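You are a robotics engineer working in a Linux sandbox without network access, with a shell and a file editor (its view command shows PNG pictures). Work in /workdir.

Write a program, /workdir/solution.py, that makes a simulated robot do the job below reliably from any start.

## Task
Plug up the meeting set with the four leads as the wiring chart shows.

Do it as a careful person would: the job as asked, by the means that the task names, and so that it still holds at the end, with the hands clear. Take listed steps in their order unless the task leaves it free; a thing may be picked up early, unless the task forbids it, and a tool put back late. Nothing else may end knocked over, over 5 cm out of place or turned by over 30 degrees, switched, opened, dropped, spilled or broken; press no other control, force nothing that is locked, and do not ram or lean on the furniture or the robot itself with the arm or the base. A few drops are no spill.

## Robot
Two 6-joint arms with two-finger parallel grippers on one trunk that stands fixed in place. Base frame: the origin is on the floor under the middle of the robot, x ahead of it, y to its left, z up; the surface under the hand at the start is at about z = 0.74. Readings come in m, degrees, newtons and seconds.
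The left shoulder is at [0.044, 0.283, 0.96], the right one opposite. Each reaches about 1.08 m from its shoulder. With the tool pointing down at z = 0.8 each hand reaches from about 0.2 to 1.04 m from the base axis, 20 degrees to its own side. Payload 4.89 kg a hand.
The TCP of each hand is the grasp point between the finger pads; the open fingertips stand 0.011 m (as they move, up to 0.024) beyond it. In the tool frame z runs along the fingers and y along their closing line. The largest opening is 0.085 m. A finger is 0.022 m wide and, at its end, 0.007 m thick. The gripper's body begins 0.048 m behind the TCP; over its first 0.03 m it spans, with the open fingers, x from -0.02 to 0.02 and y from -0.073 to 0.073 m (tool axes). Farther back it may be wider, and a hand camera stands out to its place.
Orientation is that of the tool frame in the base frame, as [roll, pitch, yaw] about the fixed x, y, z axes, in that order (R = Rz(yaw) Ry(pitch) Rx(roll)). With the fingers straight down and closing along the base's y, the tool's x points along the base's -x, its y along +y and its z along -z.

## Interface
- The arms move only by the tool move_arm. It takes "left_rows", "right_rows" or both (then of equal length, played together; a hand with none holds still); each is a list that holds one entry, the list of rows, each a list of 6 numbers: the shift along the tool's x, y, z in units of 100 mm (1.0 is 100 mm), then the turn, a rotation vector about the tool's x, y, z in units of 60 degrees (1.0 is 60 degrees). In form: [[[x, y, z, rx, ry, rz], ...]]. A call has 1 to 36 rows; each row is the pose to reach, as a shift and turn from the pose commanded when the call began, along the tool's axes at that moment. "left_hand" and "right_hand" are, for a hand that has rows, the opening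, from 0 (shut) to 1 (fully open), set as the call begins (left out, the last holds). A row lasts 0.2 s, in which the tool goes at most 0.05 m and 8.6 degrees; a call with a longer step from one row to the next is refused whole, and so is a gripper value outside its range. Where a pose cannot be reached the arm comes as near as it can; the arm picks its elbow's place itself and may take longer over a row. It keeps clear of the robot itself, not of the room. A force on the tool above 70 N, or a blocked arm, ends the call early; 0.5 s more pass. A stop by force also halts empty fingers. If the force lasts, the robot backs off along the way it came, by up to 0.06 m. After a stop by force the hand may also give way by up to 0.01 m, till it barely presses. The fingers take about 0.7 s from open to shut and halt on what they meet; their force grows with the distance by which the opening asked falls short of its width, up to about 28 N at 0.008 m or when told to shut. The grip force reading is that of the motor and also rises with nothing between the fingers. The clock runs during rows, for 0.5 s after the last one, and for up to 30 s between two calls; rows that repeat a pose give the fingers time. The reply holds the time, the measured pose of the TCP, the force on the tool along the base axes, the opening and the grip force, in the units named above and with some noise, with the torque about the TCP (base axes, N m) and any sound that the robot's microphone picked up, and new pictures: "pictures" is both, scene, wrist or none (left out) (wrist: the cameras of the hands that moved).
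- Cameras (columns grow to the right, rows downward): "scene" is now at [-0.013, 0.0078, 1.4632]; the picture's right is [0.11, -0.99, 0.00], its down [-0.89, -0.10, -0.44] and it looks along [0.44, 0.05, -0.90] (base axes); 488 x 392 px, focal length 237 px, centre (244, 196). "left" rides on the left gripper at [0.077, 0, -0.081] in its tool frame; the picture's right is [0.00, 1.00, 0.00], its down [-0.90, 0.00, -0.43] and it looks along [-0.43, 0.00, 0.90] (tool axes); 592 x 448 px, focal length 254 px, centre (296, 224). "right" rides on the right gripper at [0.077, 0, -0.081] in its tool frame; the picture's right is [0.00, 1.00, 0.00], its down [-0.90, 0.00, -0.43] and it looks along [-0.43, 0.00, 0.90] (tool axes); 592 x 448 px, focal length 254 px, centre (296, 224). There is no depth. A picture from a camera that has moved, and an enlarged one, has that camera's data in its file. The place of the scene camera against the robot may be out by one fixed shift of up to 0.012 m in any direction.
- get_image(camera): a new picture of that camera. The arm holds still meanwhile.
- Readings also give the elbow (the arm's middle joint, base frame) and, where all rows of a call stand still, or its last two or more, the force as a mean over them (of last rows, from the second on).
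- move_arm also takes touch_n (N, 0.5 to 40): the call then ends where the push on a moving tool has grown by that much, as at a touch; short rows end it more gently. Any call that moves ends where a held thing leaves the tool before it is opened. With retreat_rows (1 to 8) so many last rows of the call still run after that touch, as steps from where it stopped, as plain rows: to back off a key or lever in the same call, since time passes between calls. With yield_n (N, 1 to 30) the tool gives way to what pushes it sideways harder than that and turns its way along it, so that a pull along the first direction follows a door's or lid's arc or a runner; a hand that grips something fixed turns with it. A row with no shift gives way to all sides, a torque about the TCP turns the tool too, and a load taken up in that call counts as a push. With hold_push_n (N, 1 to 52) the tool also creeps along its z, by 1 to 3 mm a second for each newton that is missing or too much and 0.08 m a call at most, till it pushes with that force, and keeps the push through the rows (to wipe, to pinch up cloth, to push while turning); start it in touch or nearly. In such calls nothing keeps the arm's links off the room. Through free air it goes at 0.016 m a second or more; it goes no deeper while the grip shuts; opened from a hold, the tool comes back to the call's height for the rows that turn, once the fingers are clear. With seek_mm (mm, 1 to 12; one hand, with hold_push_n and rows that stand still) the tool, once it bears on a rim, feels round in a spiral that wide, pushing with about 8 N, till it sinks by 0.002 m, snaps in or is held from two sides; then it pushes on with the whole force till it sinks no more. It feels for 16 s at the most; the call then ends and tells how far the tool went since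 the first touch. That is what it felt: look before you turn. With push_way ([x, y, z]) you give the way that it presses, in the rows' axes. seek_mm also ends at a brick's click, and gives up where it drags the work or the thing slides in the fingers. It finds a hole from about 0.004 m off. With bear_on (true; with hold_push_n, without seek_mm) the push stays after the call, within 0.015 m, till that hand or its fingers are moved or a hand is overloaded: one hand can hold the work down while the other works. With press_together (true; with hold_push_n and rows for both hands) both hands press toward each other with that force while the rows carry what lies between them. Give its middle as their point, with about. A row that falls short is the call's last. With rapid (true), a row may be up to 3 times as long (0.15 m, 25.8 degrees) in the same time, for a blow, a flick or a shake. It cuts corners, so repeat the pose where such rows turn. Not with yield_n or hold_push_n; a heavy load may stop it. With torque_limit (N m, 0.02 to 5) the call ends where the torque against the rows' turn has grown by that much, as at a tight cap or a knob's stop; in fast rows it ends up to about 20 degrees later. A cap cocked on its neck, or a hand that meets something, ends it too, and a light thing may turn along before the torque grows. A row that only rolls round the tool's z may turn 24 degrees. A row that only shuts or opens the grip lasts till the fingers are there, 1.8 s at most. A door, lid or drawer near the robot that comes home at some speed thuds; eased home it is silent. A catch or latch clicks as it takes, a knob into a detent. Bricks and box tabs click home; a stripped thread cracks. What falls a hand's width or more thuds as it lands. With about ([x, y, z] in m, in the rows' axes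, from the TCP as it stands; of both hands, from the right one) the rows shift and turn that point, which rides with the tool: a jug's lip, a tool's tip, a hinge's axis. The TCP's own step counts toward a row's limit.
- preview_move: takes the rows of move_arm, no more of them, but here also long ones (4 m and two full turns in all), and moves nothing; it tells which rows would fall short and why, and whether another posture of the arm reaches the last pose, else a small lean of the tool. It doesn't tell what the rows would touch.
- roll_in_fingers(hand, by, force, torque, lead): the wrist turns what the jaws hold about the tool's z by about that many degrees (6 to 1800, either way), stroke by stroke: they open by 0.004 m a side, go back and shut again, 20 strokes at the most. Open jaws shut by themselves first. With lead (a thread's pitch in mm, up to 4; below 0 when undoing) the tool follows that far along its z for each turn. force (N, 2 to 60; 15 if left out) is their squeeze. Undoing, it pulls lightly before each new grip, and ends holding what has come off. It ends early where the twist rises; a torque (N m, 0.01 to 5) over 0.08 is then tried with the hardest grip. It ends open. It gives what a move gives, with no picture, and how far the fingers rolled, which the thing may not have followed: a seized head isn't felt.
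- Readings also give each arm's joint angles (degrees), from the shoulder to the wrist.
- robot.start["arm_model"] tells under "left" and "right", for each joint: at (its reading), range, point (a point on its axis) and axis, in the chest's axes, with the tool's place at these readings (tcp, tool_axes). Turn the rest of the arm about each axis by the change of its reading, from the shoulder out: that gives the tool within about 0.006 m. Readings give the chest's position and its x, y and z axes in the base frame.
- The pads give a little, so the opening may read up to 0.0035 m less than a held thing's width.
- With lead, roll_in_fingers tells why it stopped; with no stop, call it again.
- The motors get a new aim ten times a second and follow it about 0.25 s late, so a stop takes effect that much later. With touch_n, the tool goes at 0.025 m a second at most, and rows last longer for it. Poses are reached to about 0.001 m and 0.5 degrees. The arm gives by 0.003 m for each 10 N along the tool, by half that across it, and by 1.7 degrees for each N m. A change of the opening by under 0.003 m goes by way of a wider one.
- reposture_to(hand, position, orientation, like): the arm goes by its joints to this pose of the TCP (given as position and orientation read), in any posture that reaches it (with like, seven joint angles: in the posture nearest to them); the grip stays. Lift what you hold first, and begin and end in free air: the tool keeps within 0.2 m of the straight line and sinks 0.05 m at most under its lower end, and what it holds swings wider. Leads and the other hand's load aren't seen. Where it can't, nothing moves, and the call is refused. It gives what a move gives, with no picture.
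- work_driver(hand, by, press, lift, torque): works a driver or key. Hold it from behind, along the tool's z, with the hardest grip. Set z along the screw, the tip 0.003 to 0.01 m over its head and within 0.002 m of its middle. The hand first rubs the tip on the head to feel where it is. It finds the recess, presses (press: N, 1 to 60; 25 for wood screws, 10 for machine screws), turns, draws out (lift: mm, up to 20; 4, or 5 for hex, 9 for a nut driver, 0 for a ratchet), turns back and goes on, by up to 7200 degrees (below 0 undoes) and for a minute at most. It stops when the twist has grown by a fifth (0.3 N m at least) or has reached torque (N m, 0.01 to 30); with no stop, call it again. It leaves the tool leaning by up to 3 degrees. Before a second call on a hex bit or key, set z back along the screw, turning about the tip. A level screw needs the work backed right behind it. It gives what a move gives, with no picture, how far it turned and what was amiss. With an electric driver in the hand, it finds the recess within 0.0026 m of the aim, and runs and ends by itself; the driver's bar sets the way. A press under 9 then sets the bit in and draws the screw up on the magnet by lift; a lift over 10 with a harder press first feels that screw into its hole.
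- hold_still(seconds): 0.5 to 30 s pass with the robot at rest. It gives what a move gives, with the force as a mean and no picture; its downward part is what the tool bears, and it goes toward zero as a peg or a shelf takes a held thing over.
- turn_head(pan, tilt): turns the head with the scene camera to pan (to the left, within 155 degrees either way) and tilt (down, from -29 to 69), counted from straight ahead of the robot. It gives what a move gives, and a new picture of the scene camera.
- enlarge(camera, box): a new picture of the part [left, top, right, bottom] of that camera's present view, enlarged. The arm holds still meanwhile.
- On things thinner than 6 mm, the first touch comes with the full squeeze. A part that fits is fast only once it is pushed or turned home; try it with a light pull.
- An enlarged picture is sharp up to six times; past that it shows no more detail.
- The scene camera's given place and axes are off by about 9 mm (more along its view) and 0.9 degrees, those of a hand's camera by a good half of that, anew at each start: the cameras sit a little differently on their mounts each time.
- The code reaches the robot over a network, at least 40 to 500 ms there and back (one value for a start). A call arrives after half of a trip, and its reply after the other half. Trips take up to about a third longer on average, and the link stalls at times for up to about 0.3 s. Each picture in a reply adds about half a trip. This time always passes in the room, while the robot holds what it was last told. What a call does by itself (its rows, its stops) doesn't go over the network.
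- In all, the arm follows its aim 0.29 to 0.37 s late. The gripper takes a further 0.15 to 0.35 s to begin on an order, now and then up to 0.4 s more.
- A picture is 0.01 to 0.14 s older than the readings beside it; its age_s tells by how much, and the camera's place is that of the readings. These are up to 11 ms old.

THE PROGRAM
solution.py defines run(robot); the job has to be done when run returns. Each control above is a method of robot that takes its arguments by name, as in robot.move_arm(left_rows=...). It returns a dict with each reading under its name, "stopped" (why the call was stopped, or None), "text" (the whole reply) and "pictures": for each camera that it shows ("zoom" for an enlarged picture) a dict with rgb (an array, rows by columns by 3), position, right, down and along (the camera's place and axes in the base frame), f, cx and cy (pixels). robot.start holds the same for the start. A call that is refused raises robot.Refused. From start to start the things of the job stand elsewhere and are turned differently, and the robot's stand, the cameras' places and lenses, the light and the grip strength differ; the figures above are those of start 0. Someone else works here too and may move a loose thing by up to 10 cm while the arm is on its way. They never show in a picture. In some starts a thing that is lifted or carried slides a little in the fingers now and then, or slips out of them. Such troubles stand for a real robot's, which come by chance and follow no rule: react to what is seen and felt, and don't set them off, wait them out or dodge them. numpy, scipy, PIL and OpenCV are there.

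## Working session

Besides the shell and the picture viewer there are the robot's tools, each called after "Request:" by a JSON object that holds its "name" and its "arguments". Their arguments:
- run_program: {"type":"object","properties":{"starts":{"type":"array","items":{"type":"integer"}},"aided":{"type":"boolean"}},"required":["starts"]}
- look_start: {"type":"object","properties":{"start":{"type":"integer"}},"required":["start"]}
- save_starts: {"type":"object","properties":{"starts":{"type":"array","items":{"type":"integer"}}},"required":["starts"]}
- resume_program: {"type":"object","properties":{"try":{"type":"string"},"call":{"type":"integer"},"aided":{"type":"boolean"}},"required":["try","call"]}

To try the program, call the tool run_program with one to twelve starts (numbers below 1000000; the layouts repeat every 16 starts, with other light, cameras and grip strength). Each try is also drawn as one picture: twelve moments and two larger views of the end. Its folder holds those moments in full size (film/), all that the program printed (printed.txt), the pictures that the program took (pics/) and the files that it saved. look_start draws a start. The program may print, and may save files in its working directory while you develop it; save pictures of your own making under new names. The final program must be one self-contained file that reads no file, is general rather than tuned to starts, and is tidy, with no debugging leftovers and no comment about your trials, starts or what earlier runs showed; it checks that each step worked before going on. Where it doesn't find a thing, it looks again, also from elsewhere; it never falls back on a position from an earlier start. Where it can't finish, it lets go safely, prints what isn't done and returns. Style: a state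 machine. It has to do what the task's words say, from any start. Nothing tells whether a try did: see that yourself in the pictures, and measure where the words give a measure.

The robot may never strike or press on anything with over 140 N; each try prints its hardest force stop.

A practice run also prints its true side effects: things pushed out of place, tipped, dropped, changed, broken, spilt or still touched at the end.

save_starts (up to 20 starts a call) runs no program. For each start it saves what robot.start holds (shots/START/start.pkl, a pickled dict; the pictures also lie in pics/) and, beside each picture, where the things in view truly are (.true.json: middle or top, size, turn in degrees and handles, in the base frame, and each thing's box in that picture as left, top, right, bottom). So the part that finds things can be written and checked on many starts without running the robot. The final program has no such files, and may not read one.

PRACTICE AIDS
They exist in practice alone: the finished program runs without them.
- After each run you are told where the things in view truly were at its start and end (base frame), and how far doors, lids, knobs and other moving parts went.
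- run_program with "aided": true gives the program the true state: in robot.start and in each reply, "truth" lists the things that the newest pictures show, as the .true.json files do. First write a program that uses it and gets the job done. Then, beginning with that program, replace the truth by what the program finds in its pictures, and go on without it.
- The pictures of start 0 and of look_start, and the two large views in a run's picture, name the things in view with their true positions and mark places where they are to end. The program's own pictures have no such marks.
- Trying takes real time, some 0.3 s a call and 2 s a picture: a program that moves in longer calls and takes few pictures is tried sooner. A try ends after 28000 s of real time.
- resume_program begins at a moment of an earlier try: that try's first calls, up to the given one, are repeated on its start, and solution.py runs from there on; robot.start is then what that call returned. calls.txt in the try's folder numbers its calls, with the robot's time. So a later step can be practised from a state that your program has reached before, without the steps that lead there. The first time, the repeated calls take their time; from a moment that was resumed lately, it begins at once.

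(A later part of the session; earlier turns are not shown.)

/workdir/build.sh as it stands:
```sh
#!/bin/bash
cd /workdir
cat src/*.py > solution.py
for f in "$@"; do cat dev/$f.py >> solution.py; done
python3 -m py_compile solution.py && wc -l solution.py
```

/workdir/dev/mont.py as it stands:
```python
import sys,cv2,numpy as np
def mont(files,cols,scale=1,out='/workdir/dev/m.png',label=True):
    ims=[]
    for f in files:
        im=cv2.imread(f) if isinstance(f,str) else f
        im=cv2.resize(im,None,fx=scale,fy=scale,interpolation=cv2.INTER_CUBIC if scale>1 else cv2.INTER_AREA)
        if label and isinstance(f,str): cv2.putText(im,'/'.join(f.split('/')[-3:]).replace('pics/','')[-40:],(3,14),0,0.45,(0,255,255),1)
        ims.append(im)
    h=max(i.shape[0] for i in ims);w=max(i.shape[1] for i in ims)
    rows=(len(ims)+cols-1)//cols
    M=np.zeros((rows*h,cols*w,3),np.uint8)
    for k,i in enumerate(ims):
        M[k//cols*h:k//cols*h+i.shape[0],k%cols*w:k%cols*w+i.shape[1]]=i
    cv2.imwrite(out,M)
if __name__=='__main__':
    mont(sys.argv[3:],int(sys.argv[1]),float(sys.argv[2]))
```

```bash
cd /workdir && cat src/f_plan.py
```

```text
# ---------------------------------------------------------------- planning

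PARK = {hand: Pose(np.array([0.28, 0.69 * SIDE[hand], 1.08])) for hand in HANDS}
TRAVEL_HEIGHT = 0.19           # of the TCP above the table: the fingers clear every device
CARRY_HEIGHT = 0.060           # of a carried plug above the table
LOOK_GAP = 0.020               # from a plug's tip to its socket while both are measured
PUSH_GAP = 0.007               # and as the push begins
PLAY = 0.005                   # between an open finger and a plug
PINCH_OPENING = 0.016          # of the fingers over a cable

# In the row's frame: the least x, the least and greatest y, and the top of what stands there.
FIXTURES = ((0.000, -0.340, 0.320, 0.030),      # the devices' boxes
            (0.004, -0.193, -0.117, 0.117),     # the camera
            (0.009, -0.330, -0.204, 0.055),     # the screen's foot
            (0.030, -0.330, -0.204, 0.095),     # the screen
            (0.110, -0.450, 0.450, 0.240))      # the chart
FREE_TABLE = np.array([[-0.258, -0.375], [0.0, 0.335]])


def aim(target, yaw, lean, distance):
    """The pose in which a hand's camera looks straight at a point from this far."""
    axes = Pose(np.zeros(3), yaw, lean).axes
    camera = target - distance * (axes @ CAMERA_AXES_ON_TOOL)[:, 2]
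    return Pose(camera - axes @ CAMERA_ON_TOOL, yaw, lean)


def plug_at(row, socket, colour, gap=None):
    """A plug in line with a socket: home, or with its tip this far before the face."""
    plug = Plug(colour, row.sockets()[socket], row.axes)
    return replace(plug, place=plug.along(-BODY_LENGTH / 2 if gap is None else -plug.nose - gap))


def grip_on(plug, lean, row, near_yaw):
    """The pose that takes a plug by its narrow sides, leaning this much against its axis."""
    yaw, dip, _ = plug.angles
    pose = Pose(plug.along(-0.002), near_yaw + wrap(yaw - near_yaw), lean - np.clip(dip, -15.0, 15.0))
    pose = pose.shifted((0.003 - FINGER_REACH) * pose.axes[:, 2])
    lowest = pose.place[2] + FINGER_REACH * pose.axes[2, 2] - FINGER_HALF_WIDTH * abs(pose.axes[2, 0])
    return pose.shifted(UP * max(0.0, row.table + 0.0012 - lowest))


def pose_that_brings(plug, pose, goal):
    """The pose that brings a plug, now held at `pose`, to `goal`."""
    swing = goal.axes @ plug.axes.T
    return Pose.from_axes(goal.place + swing @ (pose.place - plug.place), swing @ pose.axes, goal.angles[0])


def between_fingers(plug, pose):
    """A plug as the shut fingers set it: midway between them and square to them."""
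    across = pose.axes[:, 1]
    forward = plug.axes[:, 0] - (plug.axes[:, 0] @ across) * across
    forward /= np.linalg.norm(forward)
    place = plug.place - ((plug.place - pose.place) @ across) * across
    return Plug(plug.colour, place, np.stack([forward, across, np.cross(forward, across)], 1))


def carry_path(plug, grip, row, goal):
    """Poses that lift a held plug, take it over the other leads and lower it to `goal`."""
    height, ahead = row.table + CARRY_HEIGHT, row.axes[:, 0]
    end = pose_that_brings(plug, grip, goal)
    room = 0.05 + 0.045 * min(1.0, abs(grip.yaw - row.yaw) / 70.0)
    lifted = grip.shifted(UP * max(0.01, height - plug.place[2]))
    backed = lifted.shifted(-ahead * max(0.0, row.to_local(plug.place)[0] + room))
    over = end.shifted(UP * (height - goal.place[2]) - ahead * max(0.0, row.to_local(goal.place)[0] + room))
    return [lifted, backed, over, end]


def bent_cable(start, place, side, yaw=None):
    """How a springy cable runs that leaves the plug `start`, curls to one side (1 is the left)
    and ends in a plug at `place`, which is free to turn unless its yaw is given. Gives points
    along the cable and that plug's heading."""
    links = np.append(np.full(22, CABLE_LENGTH / 22), TAIL)
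    root, first = start.along(-TAIL), start.angles[0] + 180.0

    def misses(angles):
        reach = root + links @ heading(angles).T - place
        clamp = 0.0 if yaw is None else wrap(angles[-1] - yaw)
        return np.concatenate([np.diff(angles, prepend=first), 10000.0 * reach[:2], [clamp]])

    angles = least_squares(misses, first - side * np.linspace(0.0, 180.0, len(links)), method="lm", ftol=1e-4).x
    halves = np.repeat((links * heading(angles)).T[:-1] / 2, 2, axis=0)
    return root + np.cumsum(np.vstack([np.zeros(3), halves]), 0), angles[-1]


def gaps_between(points, others):
    """For each point, the level distance to the nearest of the others."""
    return np.linalg.norm(points[:, None, :2] - others[:, :2], axis=2).min(1)


def way_along(curve):
    return np.concatenate([[0.0], np.cumsum(np.linalg.norm(np.diff(curve, axis=0), axis=1))])


def headings_along(curve):
    """The heading at each point of a curve, without jumps of a full turn."""
    ways = np.gradient(ndimage.uniform_filter1d(curve, 3, axis=0, mode="nearest"), axis=0)
    return np.degrees(np.unwrap(np.arctan2(ways[:, 1], ways[:, 0])))


def finger_marks(place, yaw, inner, outer):
    """Points of the table to both sides of a line, under fingers that come down astride it."""
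    across = np.linspace(inner, outer, 6)
    return place + level_points(np.linspace(-0.013, 0.010, 9), [*across, *-across]) @ turn("z", yaw).T


def crowding(plug, table, play):
    """The shares of the places beside a plug, where the fingers come down, and of its top that
    other leads lie on."""
    marks = finger_marks(plug.place, plug.angles[0], plug.width / 2 + 0.002, plug.width / 2 + play + 0.008)
    top = plug.to_base(level_points(np.linspace(-0.014, 0.020, 12), np.linspace(-0.006, 0.006, 5)))
    return table.cover(marks, but=plug.colour), table.cover(top, but=plug.colour)


def tethered(pose, root, length):
    """The pose, brought in so that its fingertips are no farther than this from a point."""
    span = pose.place - FINGER_REACH * UP - root
    level = np.sqrt(max(length ** 2 - span[2] ** 2, 0.0))
    return pose.shifted(span * [1.0, 1.0, 0.0] * min(0.0, level / np.linalg.norm(span[:2]) - 1.0))


def hand_points(pose, opening):
    """Points in and on a hand, with the room between its fingers."""
    z = np.arange(FINGER_REACH, -0.15, -0.008)
    levels = (-0.15, -0.10, -0.078, -0.048, -0.018, -0.010)
    half_x = np.interp(z, levels, (0.042, 0.040, 0.022, 0.020, 0.014, FINGER_HALF_WIDTH))
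    half_y = np.interp(z, levels, (0.045, 0.060, 0.073, 0.070, opening / 2 + 0.018, opening / 2 + 0.007))
    sections = level_points([-1.0, 0.0, 1.0], np.linspace(-1.0, 1.0, 9))
    body = sections * np.stack([half_x, half_y, z], 1)[:, None] + z[:, None, None] * UP
    camera = CAMERA_ON_TOOL + box_corners(np.full(3, -0.024), np.full(3, 0.024))
    return pose.place + np.concatenate([body.reshape(-1, 3), camera]) @ pose.axes.T


@dataclass
class End:
    """An end of a lead that is not home: its socket, its plug if that is seen, and the lead's
    other plug and socket."""
    colour: str
    socket: int
    plug: Plug
    partner: Plug
    partner_socket: int

    @property
    def outward(self):
        """1 if this end belongs to the left of its partner, else -1."""
        return 1.0 if self.socket < self.partner_socket else -1.0


@dataclass
class Lead:
    """A lead as it lies, or as it is foreseen to lie once more of its plugs are home."""
    plugs: dict                # by socket
    loose: frozenset           # the sockets whose plugs are not home
    cable: np.ndarray          # from its left plug to its right one
    doubt: float = 0.0         # how far it may lie from there


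class Work(Enum):
    SEAT = auto()              # take the plug home
    SET_ASIDE = auto()         # move it out of another plug's way
    FREE = auto()              # draw it into the open by its cable


@dataclass
class Plan:
    work: Work
    end: End
    grip: Pose = None
    path: list = None
    goal: Plug = None
    hand: str = None
    lean: float = 0.0
    misses: int = 0


def shading(row, socket, place):
    """From 0 to 1: how much a plug that is home keeps the fingers from one on the table."""
    x, y, _ = row.to_local(place)
    return float(np.interp(abs(y - SOCKET_PLACES[socket]), (0.028, 0.040), (1, 0)) * np.interp(x, (-0.105, -0.075), (0, 1)))


def hindrance(row, plug, doubt, other):
    """How much another lead is in the way of the fingers that take a plug."""
    body = np.array([plug.along(k) for k in (-0.012, 0.0, 0.012)])
    doubt += other.doubt
    cost = np.interp(gaps_between(body, other.cable).min(), (0.013, 0.024 + doubt), (1.5, 0.0))
    for socket, its in other.plugs.items():
        if socket in other.loose:
            cost += np.interp(gaps_between(body, its.place[None]).min(), (0.024, 0.034 + doubt), (2.0, 0.0))
        else:
            cost += 3.0 * shading(row, socket, plug.place)
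    return cost


def after_seating(row, lead, socket):
    """How a lead will lie once this plug of it is home too."""
    colour, other = lead.plugs[socket].colour, sum(lead.plugs) - socket
    home, partner = plug_at(row, socket, colour), lead.plugs[other]
    side = 1.0 if other < socket else -1.0
    if other not in lead.loose:
        cable, _ = bent_cable(home, partner.place, side, row.yaw)
        return Lead({socket: home, other: partner}, frozenset(), cable[::-int(side)], 0.006)
    origin, start, gap = row.to_local([home.place, lead.plugs[socket].place, partner.place])[:, :2]
    gap = gap - origin
    gap += np.interp(np.linalg.norm(gap), (0.10, 0.20), (0.33, 0.08)) * (origin - start)
    gap[1] = side * max(side * gap[1], 0.065)
    place = row.to_base([*(origin + gap * min(1.0, 0.29 / np.linalg.norm(gap))), 0.0])
    cable, yaw = bent_cable(home, place, side)
    return Lead({socket: home, other: lying(colour, place, yaw, row)}, frozenset([other]), cable[::-int(side)], 0.012)


class Desk:
    """What is known of the leads, and what is best done with them next."""
    EASY = 1.2

    def __init__(self, row, wiring):
        self.row, self.wiring = row, wiring
        self.seated = set()
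        self.map = None
        self.ends = []
        self.leads = {}
        self.setbacks = []
        self.moves = Counter()

    def seated_plugs(self):
        return [plug_at(self.row, socket, self.wiring[socket]) for socket in self.seated]

    def update(self, views):
        """Find the loose plugs and the cables. `leads` then holds, for each lead whose plugs are
        both seen, how it lies and will lie, by the set of its sockets that are still empty."""
        self.map = TableMap(views, self.row)
        self.ends, self.leads = [], {}
        for colour in COLOURS:
            pair = [k for k, wanted in enumerate(self.wiring) if wanted == colour]
            free = [k for k in pair if k not in self.seated]
            loose = [plug for plug in self.map.plugs(colour, self.seated_plugs()) if self.on_table(plug.place)][:len(free)]
            if loose and len(free) == 2:
                headings = headings_along(self.map.cable_from(loose[0]))
                free = free if headings[-1] > headings[0] else free[::-1]
            plugs = {k: plug_at(self.row, k, colour) for k in pair if k in self.seated} | dict(zip(free, loose))
            self.ends += [End(colour, k, plugs.get(k), plugs.get(sum(pair) - k), sum(pair) - k) for k in free]
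            if len(plugs) == 2:
                cable = self.map.cable_from(plugs[pair[0]]) if pair[1] in free else self.map.cable_from(plugs[pair[1]])[::-1]
                stages = [Lead(plugs, frozenset(free), cable)]
                for stage in stages:
                    stages += [after_seating(self.row, stage, k) for k in stage.loose]
                self.leads[colour] = {stage.loose: stage for stage in stages}

    def on_table(self, point):
        local = self.row.to_local(point)[:2]
        return bool(np.all((local > FREE_TABLE[0]) & (local < FREE_TABLE[1])))

    def clear(self, points, margin=0.002):
        """Whether these points keep off the devices and out from under the plugs that are home."""
        seated = [(-TAIL - 0.022, *(SOCKET_PLACES[k] + PLUG_SIZES[self.wiring[k]][0] * np.array([-0.5, 0.5])), 0.007)
                  for k in self.seated]
        front, right, left, top = np.array([*FIXTURES, *seated]).T
        x, y, z = self.row.to_local(points).T[..., None]
        return not np.any((x > front - margin) & (y > right - margin) & (y < left + margin) & (z < top + margin))

    def fits(self, poses, opening):
        """Whether a hand can go through these poses."""
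        steps = [step for one, other in zip(poses, poses[1:]) for step in one.steps_to(other, 0.02, 15.0)]
        return all(self.clear(hand_points(pose, opening)) for pose in (poses[0], *steps))

    def note_setback(self, plan):
        self.setbacks.append((plan.work is Work.FREE, plan.end.socket, plan.grip.place))

    def setbacks_at(self, end, place, by_cable=False):
        return sum(by_cable == was_cable and end.socket == socket and np.linalg.norm((place - there)[:2]) < 0.02
                   for was_cable, socket, there in self.setbacks)

    def taking_cost(self, end):
        beside, over = crowding(end.plug, self.map, PLAY)
        return 7.0 * beside + 20.0 * over + 1.1 * self.setbacks_at(end, end.plug.place)

    def order_costs(self):
        """For each empty socket: how troublesome the rest of the job will be if it is done next."""
        def stage(colour, empty):
            return frozenset(k for k in empty if self.wiring[k] == colour)

        @cache
        def own_cost(socket, loose):
            lead = self.leads[self.wiring[socket]][loose]
            other = sum(lead.plugs) - socket
            place = lead.plugs[socket].place
            if other not in loose:
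                return 3.0 * shading(self.row, other, place) + 1.5 * (not self.on_table(place))
            gap = self.row.to_local(lead.plugs[other].place)[1] - SOCKET_PLACES[socket]
            return np.interp(gap * np.sign(socket - other), (0.0, 0.06, 0.11, 0.27, 0.36), (2.5, 0.6, 0.0, 0.0, 1.2))

        @cache
        def cost_from(socket, loose, colour, its_loose):
            stages = self.leads[self.wiring[socket]]
            lead, now, other = stages[loose], stages[max(stages, key=len)], self.leads[colour][its_loose]
            way = 1 if socket == min(lead.plugs) else -1
            cable = lead.cable[::way]
            on_top = other.doubt or self.map.at(self.map.tints[colour], now.cable).max() > 0.45
            crossing = way_along(cable)[gaps_between(cable, other.cable) < 0.008].min(initial=1.0)
            dragging = np.interp(crossing, (0.08, 0.30), (1.3 if its_loose else 0.3, 0.0)) if on_top else 0.0
            return hindrance(self.row, lead.plugs[socket], lead.doubt, other) + dragging + 0.25 * (len(its_loose) == 1)

        @cache
        def total(socket, empty):
            loose = stage(self.wiring[socket], empty)
            rest = empty - {socket}
            return (own_cost(socket, loose) + min((total(k, rest) for k in rest), default=0.0)
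                    + sum(cost_from(socket, loose, colour, stage(colour, empty))
                          for colour in self.leads if colour != self.wiring[socket]))

        empty = frozenset(end.socket for end in self.ends if end.colour in self.leads)
        return {socket: total(socket, empty) for socket in empty}

    def easy_plans(self):
        """Plugs that can be taken home as they lie, each after those that it would bury."""
        order = self.order_costs()
        ready = [end for end in self.ends if end.socket in order and self.taking_cost(end) < self.EASY]
        for end in sorted(ready, key=lambda end: order[end.socket] + self.taking_cost(end)):
            for other in ready:
                if other.colour != end.colour and self.moves[other.socket] < 2 and shading(self.row, end.socket, other.plug.place) > 0.4:
                    yield Plan(Work.SET_ASIDE, other)
            yield Plan(Work.SEAT, end)

    def hard_plans(self):
        """Everything else that could be done, the most promising first."""
        options = [(self.taking_cost(end), Plan(Work.SEAT, end)) for end in self.ends if end.plug]
        for end in self.ends:
            options += [(1.7 + 0.7 * self.moves[end.socket] + 12.0 * rest, Plan(Work.FREE, end, grip, path))
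                        for rest, grip, path in self.pinches(end)]
        return [plan for _, plan in sorted(options, key=lambda option: option[0])]

    def free_spots(self, end, start):
        """Places to lay an end's plug on where it can be taken again, the best first, each with
        the way that its cable will run."""
        partner = end.partner or plug_at(self.row, end.partner_socket, end.colour)
        anchor = self.row.to_local(partner.place)
        clearing = level_points(np.linspace(-0.03, 0.03, 13), np.linspace(-0.03, 0.03, 13))
        done = [stages[frozenset()] for colour, stages in self.leads.items() if colour != end.colour]
        spots = []
        for x, y in itertools.product(np.arange(-0.17, -0.06, 0.02), np.arange(-0.32, 0.30, 0.015)):
            spot = lying(end.colour, self.row.to_base([x, y, 0.0]), self.row.yaw, self.row)
            gap = end.outward * (y - anchor[1])
            if gap > 0.04 and np.hypot(x - anchor[0], gap) < 0.26:
                cost = (25.0 * self.map.cover(spot.place + clearing, but=end.colour)
                        + sum(hindrance(self.row, spot, 0.012, lead) for lead in done)
                        + 10.0 * np.linalg.norm((spot.place - start)[:2]) + 25.0 * max(0.0, 0.085 - gap))
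                spots.append((cost, spot.place))
        for _, place in sorted(spots, key=lambda item: item[0])[:25]:
            cable, yaw = bent_cable(partner, place, end.outward)
            yield lying(end.colour, place, yaw, self.row), cable

    def pinches(self, end):
        """Ways to draw an end's plug into the open: the length of cable beyond the fingers, the
        pose that pinches it and the poses that follow."""
        if not (end.partner or end.plug):
            return
        cable = self.map.cable_from(end.partner) if end.partner else self.map.cable_from(end.plug)[::-1]
        way, headings = way_along(cable), headings_along(cable)
        length = CABLE_LENGTH
        if end.plug:
            misses = gaps_between(cable, end.plug.along(-TAIL)[None])
            length = way[misses.argmin()] + misses.min() if misses.min() < 0.04 else length
        _, laid = next(self.free_spots(end, cable[-1]), (None, cable))
        laid_way, laid_headings = way_along(laid), headings_along(laid)
        low = self.row.table + FINGER_REACH + 0.0008
        for k in np.flatnonzero((way > 0.10) & (way < length - 0.010)):
            place, rest = cable[k], length - way[k]
            own = self.map.at(self.map.tints[end.colour], cable[k - 1:k + 2]).min()
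            beside = self.map.cover(finger_marks(place, headings[k], 0.0055, PINCH_OPENING / 2 + 0.008))
            across = self.map.cover(cable[k - 2:k + 3], but=end.colour)
            if own < 0.4 or beside > 0.02 or across or not self.on_table(place) or self.setbacks_at(end, place, True):
                continue
            j = np.abs(laid_way[-1] - laid_way - rest).argmin()
            swing = (laid_headings[j] - laid_headings[0]) - (headings[k] - headings[0])
            swing += wrap(laid_headings[j] - headings[k] - swing)
            yaw = wrap(2.0 * headings[k] + swing) / 2 - swing / 2
            high = low + (0.035 if end.plug else np.clip(rest, 0.035, 0.4 * way[k]))
            grip, goal = Pose(place, yaw).at_height(low), Pose(laid[j], yaw + swing).at_height(low + 0.003)
            drawn = grip.shifted(0.008 * UP - 0.035 * heading(headings[k]))
            path = [grip.shifted(0.006 * UP), drawn, drawn.at_height(high), goal.at_height(high), goal]
            slack = max(0.8 * way[k], np.linalg.norm(place - cable[0]))
            yield rest, grip, [tethered(pose, cable[0], slack) for pose in path]
```

```bash
cd /workdir && cat src/g_job.py
```

```text
# ---------------------------------------------------------------- the job

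class State(Enum):
    FIND_SET = auto()
    CALIBRATE = auto()
    READ_CHART = auto()
    SURVEY = auto()
    LOOK_CLOSELY = auto()
    CHOOSE = auto()
    INSPECT = auto()
    GRASP = auto()
    CARRY = auto()
    ALIGN = auto()
    PUSH = auto()
    LAY_DOWN = auto()
    PINCH = auto()
    DRAW = auto()
    RELEASE = auto()
    RECOVER = auto()
    FINISH = auto()


class Job:
    """The state machine. Each state is the method of its name and gives the next state."""
    HEAD_POSES = ((0, 52), (12, 48), (-12, 56), (0, 42))
    # Yaw, lean, distance and place along the row for each look at the sockets.
    SOCKET_LOOKS = ((0, 20, 0.30, 0.0), (35, 15, 0.22, 0.05), (30, 35, 0.20, 0.0), (0, 35, 0.17, 0.0),
                    (-30, 35, 0.20, 0.0), (-35, 15, 0.22, -0.05), (0, 8, 0.20, 0.0))
    LEANS = (15.0, 8.0, 24.0, 0.0)
    # To the left and up: where a plug is aimed after each miss.
    SEARCH = ((0.0, 0.0), (0.0, 0.002), (0.0, -0.002), (0.0018, 0.0), (-0.0018, 0.0))
    MOST_ROUNDS = 45
    MOST_TROUBLES = 30

    def __init__(self, robot):
        self.rig = Rig(robot)
        self.row = None
        self.rows = {}
        self.desk = None
        self.plan = None
        self.held = None
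        self.socket_row = None
        self.looked_closely = False
        self.in_doubt = False
        self.rounds = 0
        self.troubles = 0

    def run(self):
        state = State.FIND_SET
        while state:
            try:
                state = getattr(self, state.name.lower())()
            except Trouble as trouble:
                print(f"{state.name.lower()}: {trouble}")
                self.troubles += 1
                if self.plan and state is not State.LAY_DOWN:
                    self.desk.note_setback(self.plan)
                state = State.LAY_DOWN if self.holds_plug() and state is not State.LAY_DOWN else State.RECOVER

    # -------- shared steps

    def above(self, pose):
        return pose.at_height(max(pose.place[2], (self.row.table if self.rows else NOMINAL_TABLE) + TRAVEL_HEIGHT))

    def park(self, hands=HANDS):
        away = [hand for hand in hands if np.linalg.norm(self.rig.pose(hand).place - PARK[hand].place) > 0.02]
        if away:
            self.rig.move({hand: [self.above(self.rig.pose(hand)), PARK[hand]] for hand in away}, stride=0.045)

    def holds_plug(self):
        return self.held is not None and abs(self.rig.opening(self.plan.hand) - self.held[0].width) < 0.003

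    def held_plug(self):
        plug, pose = self.held
        return plug.carried(pose, self.rig.pose(self.plan.hand))

    def measure_held(self, also=()):
        """See how the plug sits in the fingers. Gives the picture."""
        if not self.holds_plug():
            raise Trouble("the plug has slipped out")
        hand, guess = self.plan.hand, self.held_plug()
        view = self.rig.enlarge(hand, [*guess.surroundings(0.02), *also])
        plug, share = fit_plug(view, guess, np.array([0.004, 0.001, 0.004, 1.5, 15.0, 1.5]),
                               [(0.0, dip) for dip in (0.0, -20.0, 20.0, -40.0, 40.0)], held=True)
        if share < 0.6:
            raise Trouble("the plug does not sit in the fingers as it should")
        self.held = plug, self.rig.pose(hand)
        return view

    def hands_for(self, place):
        return HANDS if place[1] > 0.0 else HANDS[::-1]

    def can_take(self, plan, plug):
        """Whether the plan's hand, at its lean, can take this plug to the goal. Sets the grip."""
        row, end = self.rows[plan.hand], plan.end
        plan.grip = grip_on(plug, plan.lean, row, row.yaw + 70.0 * end.outward)
        held = between_fingers(plug, plan.grip)
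        path = [plan.grip, *carry_path(held, plan.grip, row, plan.goal)]
        if plan.work is Work.SEAT:
            path.append(pose_that_brings(held, plan.grip, plug_at(row, end.socket, end.colour)))
        ends = plug.to_base(level_points([-TAIL, plug.nose - 0.012], [-0.003, 0.003]))
        return (self.desk.clear(ends, 0.0) and self.desk.fits(path, plug.width + 2 * PLAY)
                and self.rig.reaches(plan.hand, [self.above(replace(plan.grip, lean=0.0)), *path]))

    def find_way(self, plan):
        """Fill in the hand and the poses of a plan. Tells whether there are any."""
        desk, end = self.desk, plan.end
        if plan.work is Work.FREE:
            for plan.hand in self.hands_for(plan.grip.place) if desk.fits([plan.grip, *plan.path], PINCH_OPENING) else ():
                if self.rig.reaches(plan.hand, [self.above(plan.grip), plan.grip, *plan.path]):
                    return True
            return False
        if plan.work is Work.SEAT:
            plan.goal = plug_at(self.row, end.socket, end.colour, LOOK_GAP)
        else:
            plan.goal, _ = next(desk.free_spots(end, end.plug.place), (end.plug, None))
        ways = list(itertools.product(self.LEANS, self.hands_for(end.plug.place + plan.goal.place)))
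        first = desk.setbacks_at(end, end.plug.place) % len(ways)
        for plan.lean, plan.hand in ways[first:] + ways[:first]:
            if self.can_take(plan, end.plug):
                return True
        return False

    def is_home(self, hand, socket):
        """Whether a plug is home, as a hand's camera sees it from above."""
        home = plug_at(self.rows[hand], socket, self.desk.wiring[socket])
        view = self.rig.enlarge(hand, home.surroundings(0.025))
        plug, share = fit_plug(view, home, np.array([0.005, 0.001, 0.0007, 1.0, 1.5, 1.5]))
        out = (home.place - plug.place) @ home.axes[:, 0]
        if socket in self.desk.seated:
            return share > 0.2 and (share < 0.5 or out < 0.0028)
        return share > 0.8 and np.linalg.norm(home.place - plug.place) < 0.0015

    # -------- getting to know the place

    def find_set(self):
        self.park()
        height = NOMINAL_TABLE + SOCKET_HEIGHT
        self.rig.turn_head(*self.HEAD_POSES[self.troubles % len(self.HEAD_POSES)])
        self.rig.fault["scene"], self.rows = np.zeros(7), {}
        view = self.rig.enlarge("scene", box_corners([0.38, -0.5, height], [0.8, 0.42, height]))
        self.row = find_row(view, (0.35, -0.3), (0.8, 0.2), height, np.arange(-15.0, 15.1, 0.75))
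        if not self.row:
            raise Trouble("the devices are not to be seen")
        return State.CALIBRATE

    def calibrate(self):
        rig, rows = self.rig, {}
        for hand in HANDS:
            row, pictures = self.row, []
            for yaw, lean, distance, along in self.SOCKET_LOOKS:
                target = row.to_base([0.0, (along + 0.015 * (self.troubles % 3)) * SIDE[hand], 0.0])
                rig.go(hand, aim(target, row.yaw + yaw * SIDE[hand], lean, distance), rest=2, look=True)
                pictures.append(rig.latest[hand])
                if len(pictures) == 1:
                    row = find_row(rig.view(hand), row.origin[:2] - 0.05, row.origin[:2] + 0.05, row.origin[2],
                                   row.yaw + np.arange(-4.0, 4.1, 1.0)) or row
            result = calibrate(pictures, row)
            if not result:
                raise Trouble("the pictures of the sockets do not agree")
            rig.fault[hand], rows[hand] = result
            self.park()
        true = Row(np.mean([row.origin for row in rows.values()], 0), np.mean([row.yaw for row in rows.values()]))
        scene, swing = rig.view("scene"), true.axes @ self.row.axes.T
        shift = true.origin + swing @ (scene.place - self.row.origin) - scene.place
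        rig.fault["scene"] = np.array([*shift @ scene.axes, *Rotation.from_matrix(swing).as_rotvec() @ scene.axes, 0.0])
        self.row, self.rows = true, rows
        return State.READ_CHART

    def read_chart(self):
        behind_row = self.row.to_base([[0.1, 0.38, 0.0], [0.1, -0.38, 0.0], [0.25, 0.38, 0.25], [0.25, -0.38, 0.25],
                                       [0.42, 0.0, 0.25]])
        wiring = read_chart(self.rig.enlarge("scene", behind_row), self.row)
        for hand in HANDS:
            if not wiring:
                self.rig.go(hand, aim(self.row.to_base([0.17, 0.0, 0.13]), self.row.yaw, 10.0, 0.36), rest=2, look=True)
                wiring = read_chart(self.rig.view(hand), self.row)
                self.park()
        if not wiring:
            raise Trouble("the chart cannot be read")
        self.desk = Desk(self.row, wiring)
        return State.SURVEY

    # -------- seeing what is left to do

    def halves(self):
        """The corners of the left and the right half of the table before the devices."""
        return [self.row.to_base(box_corners([-0.30, -0.03 * SIDE[hand], -SOCKET_HEIGHT], [0.0, 0.38 * SIDE[hand], 0.01]))
                for hand in HANDS]

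    def survey(self):
        self.plan = None
        self.in_doubt |= self.rig.heard("pop")
        if self.in_doubt or len(self.desk.seated) == len(self.desk.wiring):
            return State.LOOK_CLOSELY
        self.park()
        self.desk.update([self.rig.enlarge("scene", half) for half in self.halves()])
        self.looked_closely = False
        return State.CHOOSE

    def look_closely(self):
        self.plan = None
        self.park()
        aside = 0.17 + 0.025 * (self.troubles % 3)
        self.rig.move({hand: [Pose(self.row.to_base([-0.05, aside * SIDE[hand], 0.26]), self.row.yaw, -10.0)]
                       for hand in HANDS}, stride=0.045, rest=2)
        self.desk.seated = {socket for socket, place in enumerate(SOCKET_PLACES)
                            if self.is_home("left" if place > 0.0 else "right", socket)}
        self.in_doubt = False
        if len(self.desk.seated) == len(self.desk.wiring):
            return State.FINISH
        self.desk.update([self.rig.enlarge(hand, half) for hand, half in zip(HANDS, self.halves())])
        self.looked_closely = True
        self.park()
        return State.CHOOSE

    def choose(self):
        plans = itertools.chain(self.desk.easy_plans(), self.desk.hard_plans() if self.looked_closely else ())
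        self.plan = next(filter(self.find_way, plans), None)
        if not self.plan and not self.looked_closely:
            return State.LOOK_CLOSELY
        if not self.plan:
            raise Trouble("no loose end can be taken")
        self.rounds += 1
        if self.rounds > self.MOST_ROUNDS:
            return State.FINISH
        return State.PINCH if self.plan.work is Work.FREE else State.INSPECT

    # -------- taking a plug home

    def inspect(self):
        rig, plan, desk = self.rig, self.plan, self.desk
        hand, row, guess = plan.hand, self.rows[plan.hand], plan.end.plug
        rig.go(hand, self.above(replace(plan.grip, lean=0.0)), opening=guess.width + 2 * PLAY, stride=0.045, rest=2)
        view = rig.enlarge(hand, guess.surroundings(0.04))
        middle = row.to_local(guess.place)[:2]
        table = TableMap([view], row, middle - 0.07, middle + 0.07)
        near = [plug for plug in table.plugs(guess.colour, desk.seated_plugs())
                if np.linalg.norm(plug.place - guess.place) < 0.025]
        if not near:
            raise Trouble("the plug is not where it was")
        plug, _ = fit_plug(view, near[0], np.array([0.01, 0.01, 0.002, 8.0, 2.0, 20.0]))
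        beside, over = crowding(plug, table, 0.003)
        if beside > 0.33 or over > 0.06:
            raise Trouble("another lead is in the fingers' way")
        if abs(wrap(plug.angles[0] - guess.angles[0])) > 60.0 or not self.can_take(plan, plug):
            raise Trouble("the plug cannot be taken as it lies")
        rig.go(hand, plan.grip.shifted(0.045 * UP), rest=2)
        plug, share = fit_plug(rig.enlarge(hand, plug.surroundings(0.028)), plug,
                               np.array([0.005, 0.005, 0.003, 15.0, 10.0, 10.0]),
                               [(0.0, 0.0), (0.0, 12.0), (25.0, 0.0), (-25.0, 0.0), (90.0, 0.0)])
        if share < 0.5:
            raise Trouble("the plug does not show clearly")
        if abs(plug.angles[2]) > 40.0:
            raise Trouble("the plug lies on its side")
        plan.end.plug, plan.grip = plug, grip_on(plug, plan.lean, row, plan.grip.yaw)
        if any(crowding(plug, table, PLAY)):
            rig.set_fingers(hand, plug.width + 0.006)
        return State.GRASP

    def grasp(self):
        rig, plan = self.rig, self.plan
        hand, plug = plan.hand, plan.end.plug
        rig.go(hand, plan.grip.shifted(0.018 * UP), rest=0)
        rig.go(hand, plan.grip, touch=7.0)
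        if rig.pose(hand).place[2] > plan.grip.place[2] + 0.0045:
            raise Trouble("something is under a finger")
        width = rig.set_fingers(hand, 0.0)
        if abs(width - plug.width) > 0.0018:
            raise Trouble(f"the fingers shut to {width * 1000:.1f} mm")
        self.held = between_fingers(plug, rig.pose(hand)), rig.pose(hand)
        return State.CARRY if plan.work is Work.SEAT else State.LAY_DOWN

    def carry(self):
        rig, plan = self.rig, self.plan
        hand, row = plan.hand, self.rows[plan.hand]
        goal = plug_at(row, plan.end.socket, plan.end.colour, LOOK_GAP)
        rig.go(hand, *carry_path(self.held_plug(), rig.pose(hand), row, goal), stride=0.02, rest=2)
        return State.ALIGN

    def align(self):
        rig, plan = self.rig, self.plan
        hand, row, socket, colour = plan.hand, self.rows[plan.hand], plan.end.socket, plan.end.colour
        for _ in range(4):
            place = row.sockets()[socket]
            view = self.measure_held(also=place + box_corners(np.full(3, -0.01), np.full(3, 0.01)))
            ready, home = (pose_that_brings(*self.held, plug_at(row, socket, colour, gap)) for gap in (LOOK_GAP, None))
            if not -5.0 < home.lean < 42.0 or not self.desk.fits([ready, home], self.held[0].width + 0.006):
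                raise Trouble("the plug has moved too far in the fingers")
            if np.abs(ready.angles - rig.pose(hand).angles).max() < 5.0:
                seen = measure_socket(view, row, place)
                shift = seen[0] - place if seen and np.linalg.norm(seen[0] - place) < 0.0035 else 0.0
                self.socket_row = Row(row.origin + shift + row.axes[:, 1:] @ self.SEARCH[plan.misses], row.yaw)
                return State.PUSH
            rig.go(hand, ready, stride=0.01, rest=2)
        raise Trouble("the plug keeps turning in the fingers")

    def push(self):
        rig, plan = self.rig, self.plan
        hand, ahead = plan.hand, self.row.axes[:, 0]
        back, ready, home = (pose_that_brings(*self.held, plug_at(self.socket_row, plan.end.socket, plan.end.colour, gap))
                             for gap in (LOOK_GAP, PUSH_GAP, None))
        rig.settle(hand, ready)
        rig.heard("snap")
        rig.go(hand, rig.pose(hand).shifted((home.place - rig.pose(hand).place) @ ahead * ahead + 0.006 * ahead),
               stride=0.003, touch=20.0)
        if rig.heard("snap"):
            self.desk.seated.add(plan.end.socket)
            return State.RELEASE
        rig.go(hand, back, stride=0.01, rest=2)
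        plan.misses += 1
        if plan.misses == len(self.SEARCH):
            raise Trouble("the plug does not go home")
        return State.ALIGN

    # -------- moving a plug to a better place

    def lay_down(self):
        rig, plan = self.rig, self.plan
        hand, row, start = plan.hand, self.rows[plan.hand], self.rig.pose(plan.hand)
        self.desk.moves[plan.end.socket] += 1
        plug = between_fingers(plan.end.plug, plan.grip).carried(plan.grip, start)
        for spot, _ in self.desk.free_spots(plan.end, plug.place):
            path = carry_path(plug, start, row, spot)
            if self.desk.fits(path[-2:], plug.width + 2 * PLAY) and rig.reaches(hand, path):
                rig.go(hand, *path[:-1], path[-1].shifted(0.02 * UP), stride=0.02)
                rig.go(hand, path[-1].shifted(0.0005 * UP), touch=6.0)
                return State.RELEASE
        raise Trouble("there is no free place in reach")

    def pinch(self):
        rig, plan = self.rig, self.plan
        self.desk.moves[plan.end.socket] += 1
        rig.go(plan.hand, self.above(plan.grip), plan.grip.shifted(0.02 * UP), opening=PINCH_OPENING)
        rig.go(plan.hand, plan.grip, touch=7.0)
        if rig.pose(plan.hand).place[2] > plan.grip.place[2] + 0.003:
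            raise Trouble("something is under a finger")
        if not 0.001 < rig.set_fingers(plan.hand, 0.0) < 2.6 * CABLE_RADIUS:
            raise Trouble("the fingers did not get the cable alone")
        return State.DRAW

    def draw(self):
        rig, plan = self.rig, self.plan
        rig.go(plan.hand, *plan.path[:-1], plan.path[-1].shifted(0.015 * UP), stride=0.012)
        rig.go(plan.hand, plan.path[-1], touch=6.0)
        return State.RELEASE

    # -------- letting go

    def release(self):
        rig, hand = self.rig, self.plan.hand
        self.held = None
        rig.set_fingers(hand, rig.opening(hand) + 0.009)
        rig.go(hand, rig.pose(hand).shifted(0.03 * UP - 0.004 * self.row.axes[:, 0]), stride=0.015, rest=0)
        return State.SURVEY

    def recover(self):
        """Let go, and bring both hands back by any way."""
        rig, self.held, self.plan = self.rig, None, None
        for hand in HANDS:
            with suppress(Trouble):
                if rig.reading[hand + "_finger_force"] > 5.0:
                    rig.set_fingers(hand, rig.opening(hand) + 0.009)
                self.park([hand])
                continue
            with suppress(Trouble):
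                rig.go(hand, self.above(rig.pose(hand)))
            with suppress(Trouble):
                rig.reposture(hand, PARK[hand])
        if self.troubles >= self.MOST_TROUBLES:
            return State.FINISH
        return State.SURVEY if self.desk else State.FIND_SET

    def finish(self):
        with suppress(Trouble):
            self.park()
        missing = [name for k, name in enumerate(SOCKET_NAMES) if not self.desk or k not in self.desk.seated]
        print("Not done: no plug is home in " + ", ".join(missing) + "." if missing else "All eight plugs are home.")


def run(robot):
    Job(robot).run()
```

```bash
cd /workdir && ./build.sh hook && cat dev/maps.py dev/lib.py && nproc && free -g
```

```text
1589 solution.py
import sys,glob
sys.path.insert(0,'/workdir/dev')
from mont import mont
import cv2
d=sys.argv[1]; lo=int(sys.argv[2]) if len(sys.argv)>2 else 0; hi=int(sys.argv[3]) if len(sys.argv)>3 else 9999
fs=[f for f in sorted(glob.glob(d+'/map*.jpg')) if lo<=int(f[-8:-4])<=hi]
mont([cv2.imread(f) for f in fs[:21]],3,0.62)
import sys,glob,time,json,pickle; sys.path.insert(0,'/workdir/dev')
from geo import load
from mont import mont
exec(''.join(open(f).read() for f in sorted(glob.glob('/workdir/src/[a-e]_*.py'))))
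np.set_printoptions(suppress=True,linewidth=200,precision=4)
CALS=pickle.load(open('/workdir/dev/cals.pkl','rb'))
DIRS=sorted(glob.glob('/workdir/runs/009_*')+glob.glob('/workdir/runs/010_*'))
def true_plugs(n):
    t=json.load(open('/workdir/shots/%d/pics/000_scene.true.json'%(n%16)))
    t=t if isinstance(t,list) else t.get('things',t)
    return [x for x in t if 'plug' in x['name']]
def overlay(view,plug,scale=1,held=False):
    im=np.ascontiguousarray(view.rgb[:,:,::-1])
    if scale!=1: im=cv2.resize(im,None,fx=scale,fy=scale,interpolation=cv2.INTER_CUBIC)
    pts,_=outline_of(plug,view,held)
    for u,v in view.project(plug.to_base(pts))*scale: cv2.circle(im,(int(u),int(v)),1,(255,0,255),-1)
    u,v=view.project(plug.along(plug.nose))*scale; cv2.circle(im,(int(u),int(v)),3,(255,255,0),1)
    return im
exec(open('/workdir/src/f_plan.py').read())
import re
def episodes(d):
    """zoom pictures of the hands with the state in which they were taken"""
    fault,rows,wiring=pickle.load(open(d+'/cal.pkl','rb'))
    zs=sorted(glob.glob(d+'/pics/*zoom.png')); out=[]; k=0; state=None; cur=None
    for l in open(d+'/log.txt'):
        if re.match(r'[A-Z_]+ \(t=',l): state=l.split()[0]; cur=None
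        m=re.match(r'    #\d+ t\S+ ([lr]) n\d+ \[(.*?)\] \[(.*?)\]',l)
        if m: last=m
        m=re.match(r'    #(\d+) enlarge (\w+)',l)
        if m:
            cur=dict(state=state,file=zs[k],cam=m[2],call=int(m[1]),truth=[],fits=[]); k+=1
            if m[2]!='scene':
                cur['row']=Row(*rows[m[2]]); cur['fault']=fault[m[2]]
                cur['pose']=Pose.from_axes(cur['row'].to_base(np.array(last[2].split(),float)/1000),Rotation.from_euler('xyz',eval(last[3]),degrees=True).as_matrix(),0)
            else: cur['fault']=fault['scene']
            out.append(cur)
        m=re.match(r'      truth \[(.*?)\] yaw (\S+) tilt (\S+)',l)
        if m and cur: cur['truth'].append((np.array(m[1].split(),float),float(m[2]),float(m[3])))
        m=re.match(r'      fit n=\d (\w+) \[(.*?)\] \[(.*?)\] share (\S+)',l)
        if m and cur: cur['fits'].append((m[1],np.array(m[2].split(),float)/1000,np.array(m[3].split(),float),float(m[4])))
    mean=Row(np.mean([r[0] for r in rows.values()],0),np.mean([r[1] for r in rows.values()]))
    for e in out:
        e['mean']=mean
        e['plugs']=[Plug(c,mean.to_base(p),Rotation.from_euler('ZYX',a,degrees=True).as_matrix()) for c,p,a,_ in e['fits']]
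    return out
def view_of(e): return View(load(e['file']),e['fault'])
def desk_of(f):
    views,row,wiring,seated,setbacks,moves=pickle.load(open(f,'rb'))
    d=Desk(Row(*row),wiring); d.seated=set(seated); d.setbacks=setbacks; d.moves=Counter(moves)
    d.update([View(*v) for v in views]); return d
def tint_image(tm):
    im=np.zeros(tm.points.shape[:2]+(3,))
    for c,k in zip(COLOURS,[(255,80,0),(0,255,255),(0,0,255),(0,255,0)]): im+=tm.tints[c][...,None]*k
    return np.ascontiguousarray(np.clip(im,0,255).astype(np.uint8)[::-1,::-1])
2
               total        used        free      shared  buff/cache   available
Mem:               3           0           3           0           0           3
Swap:              0           0           0
```

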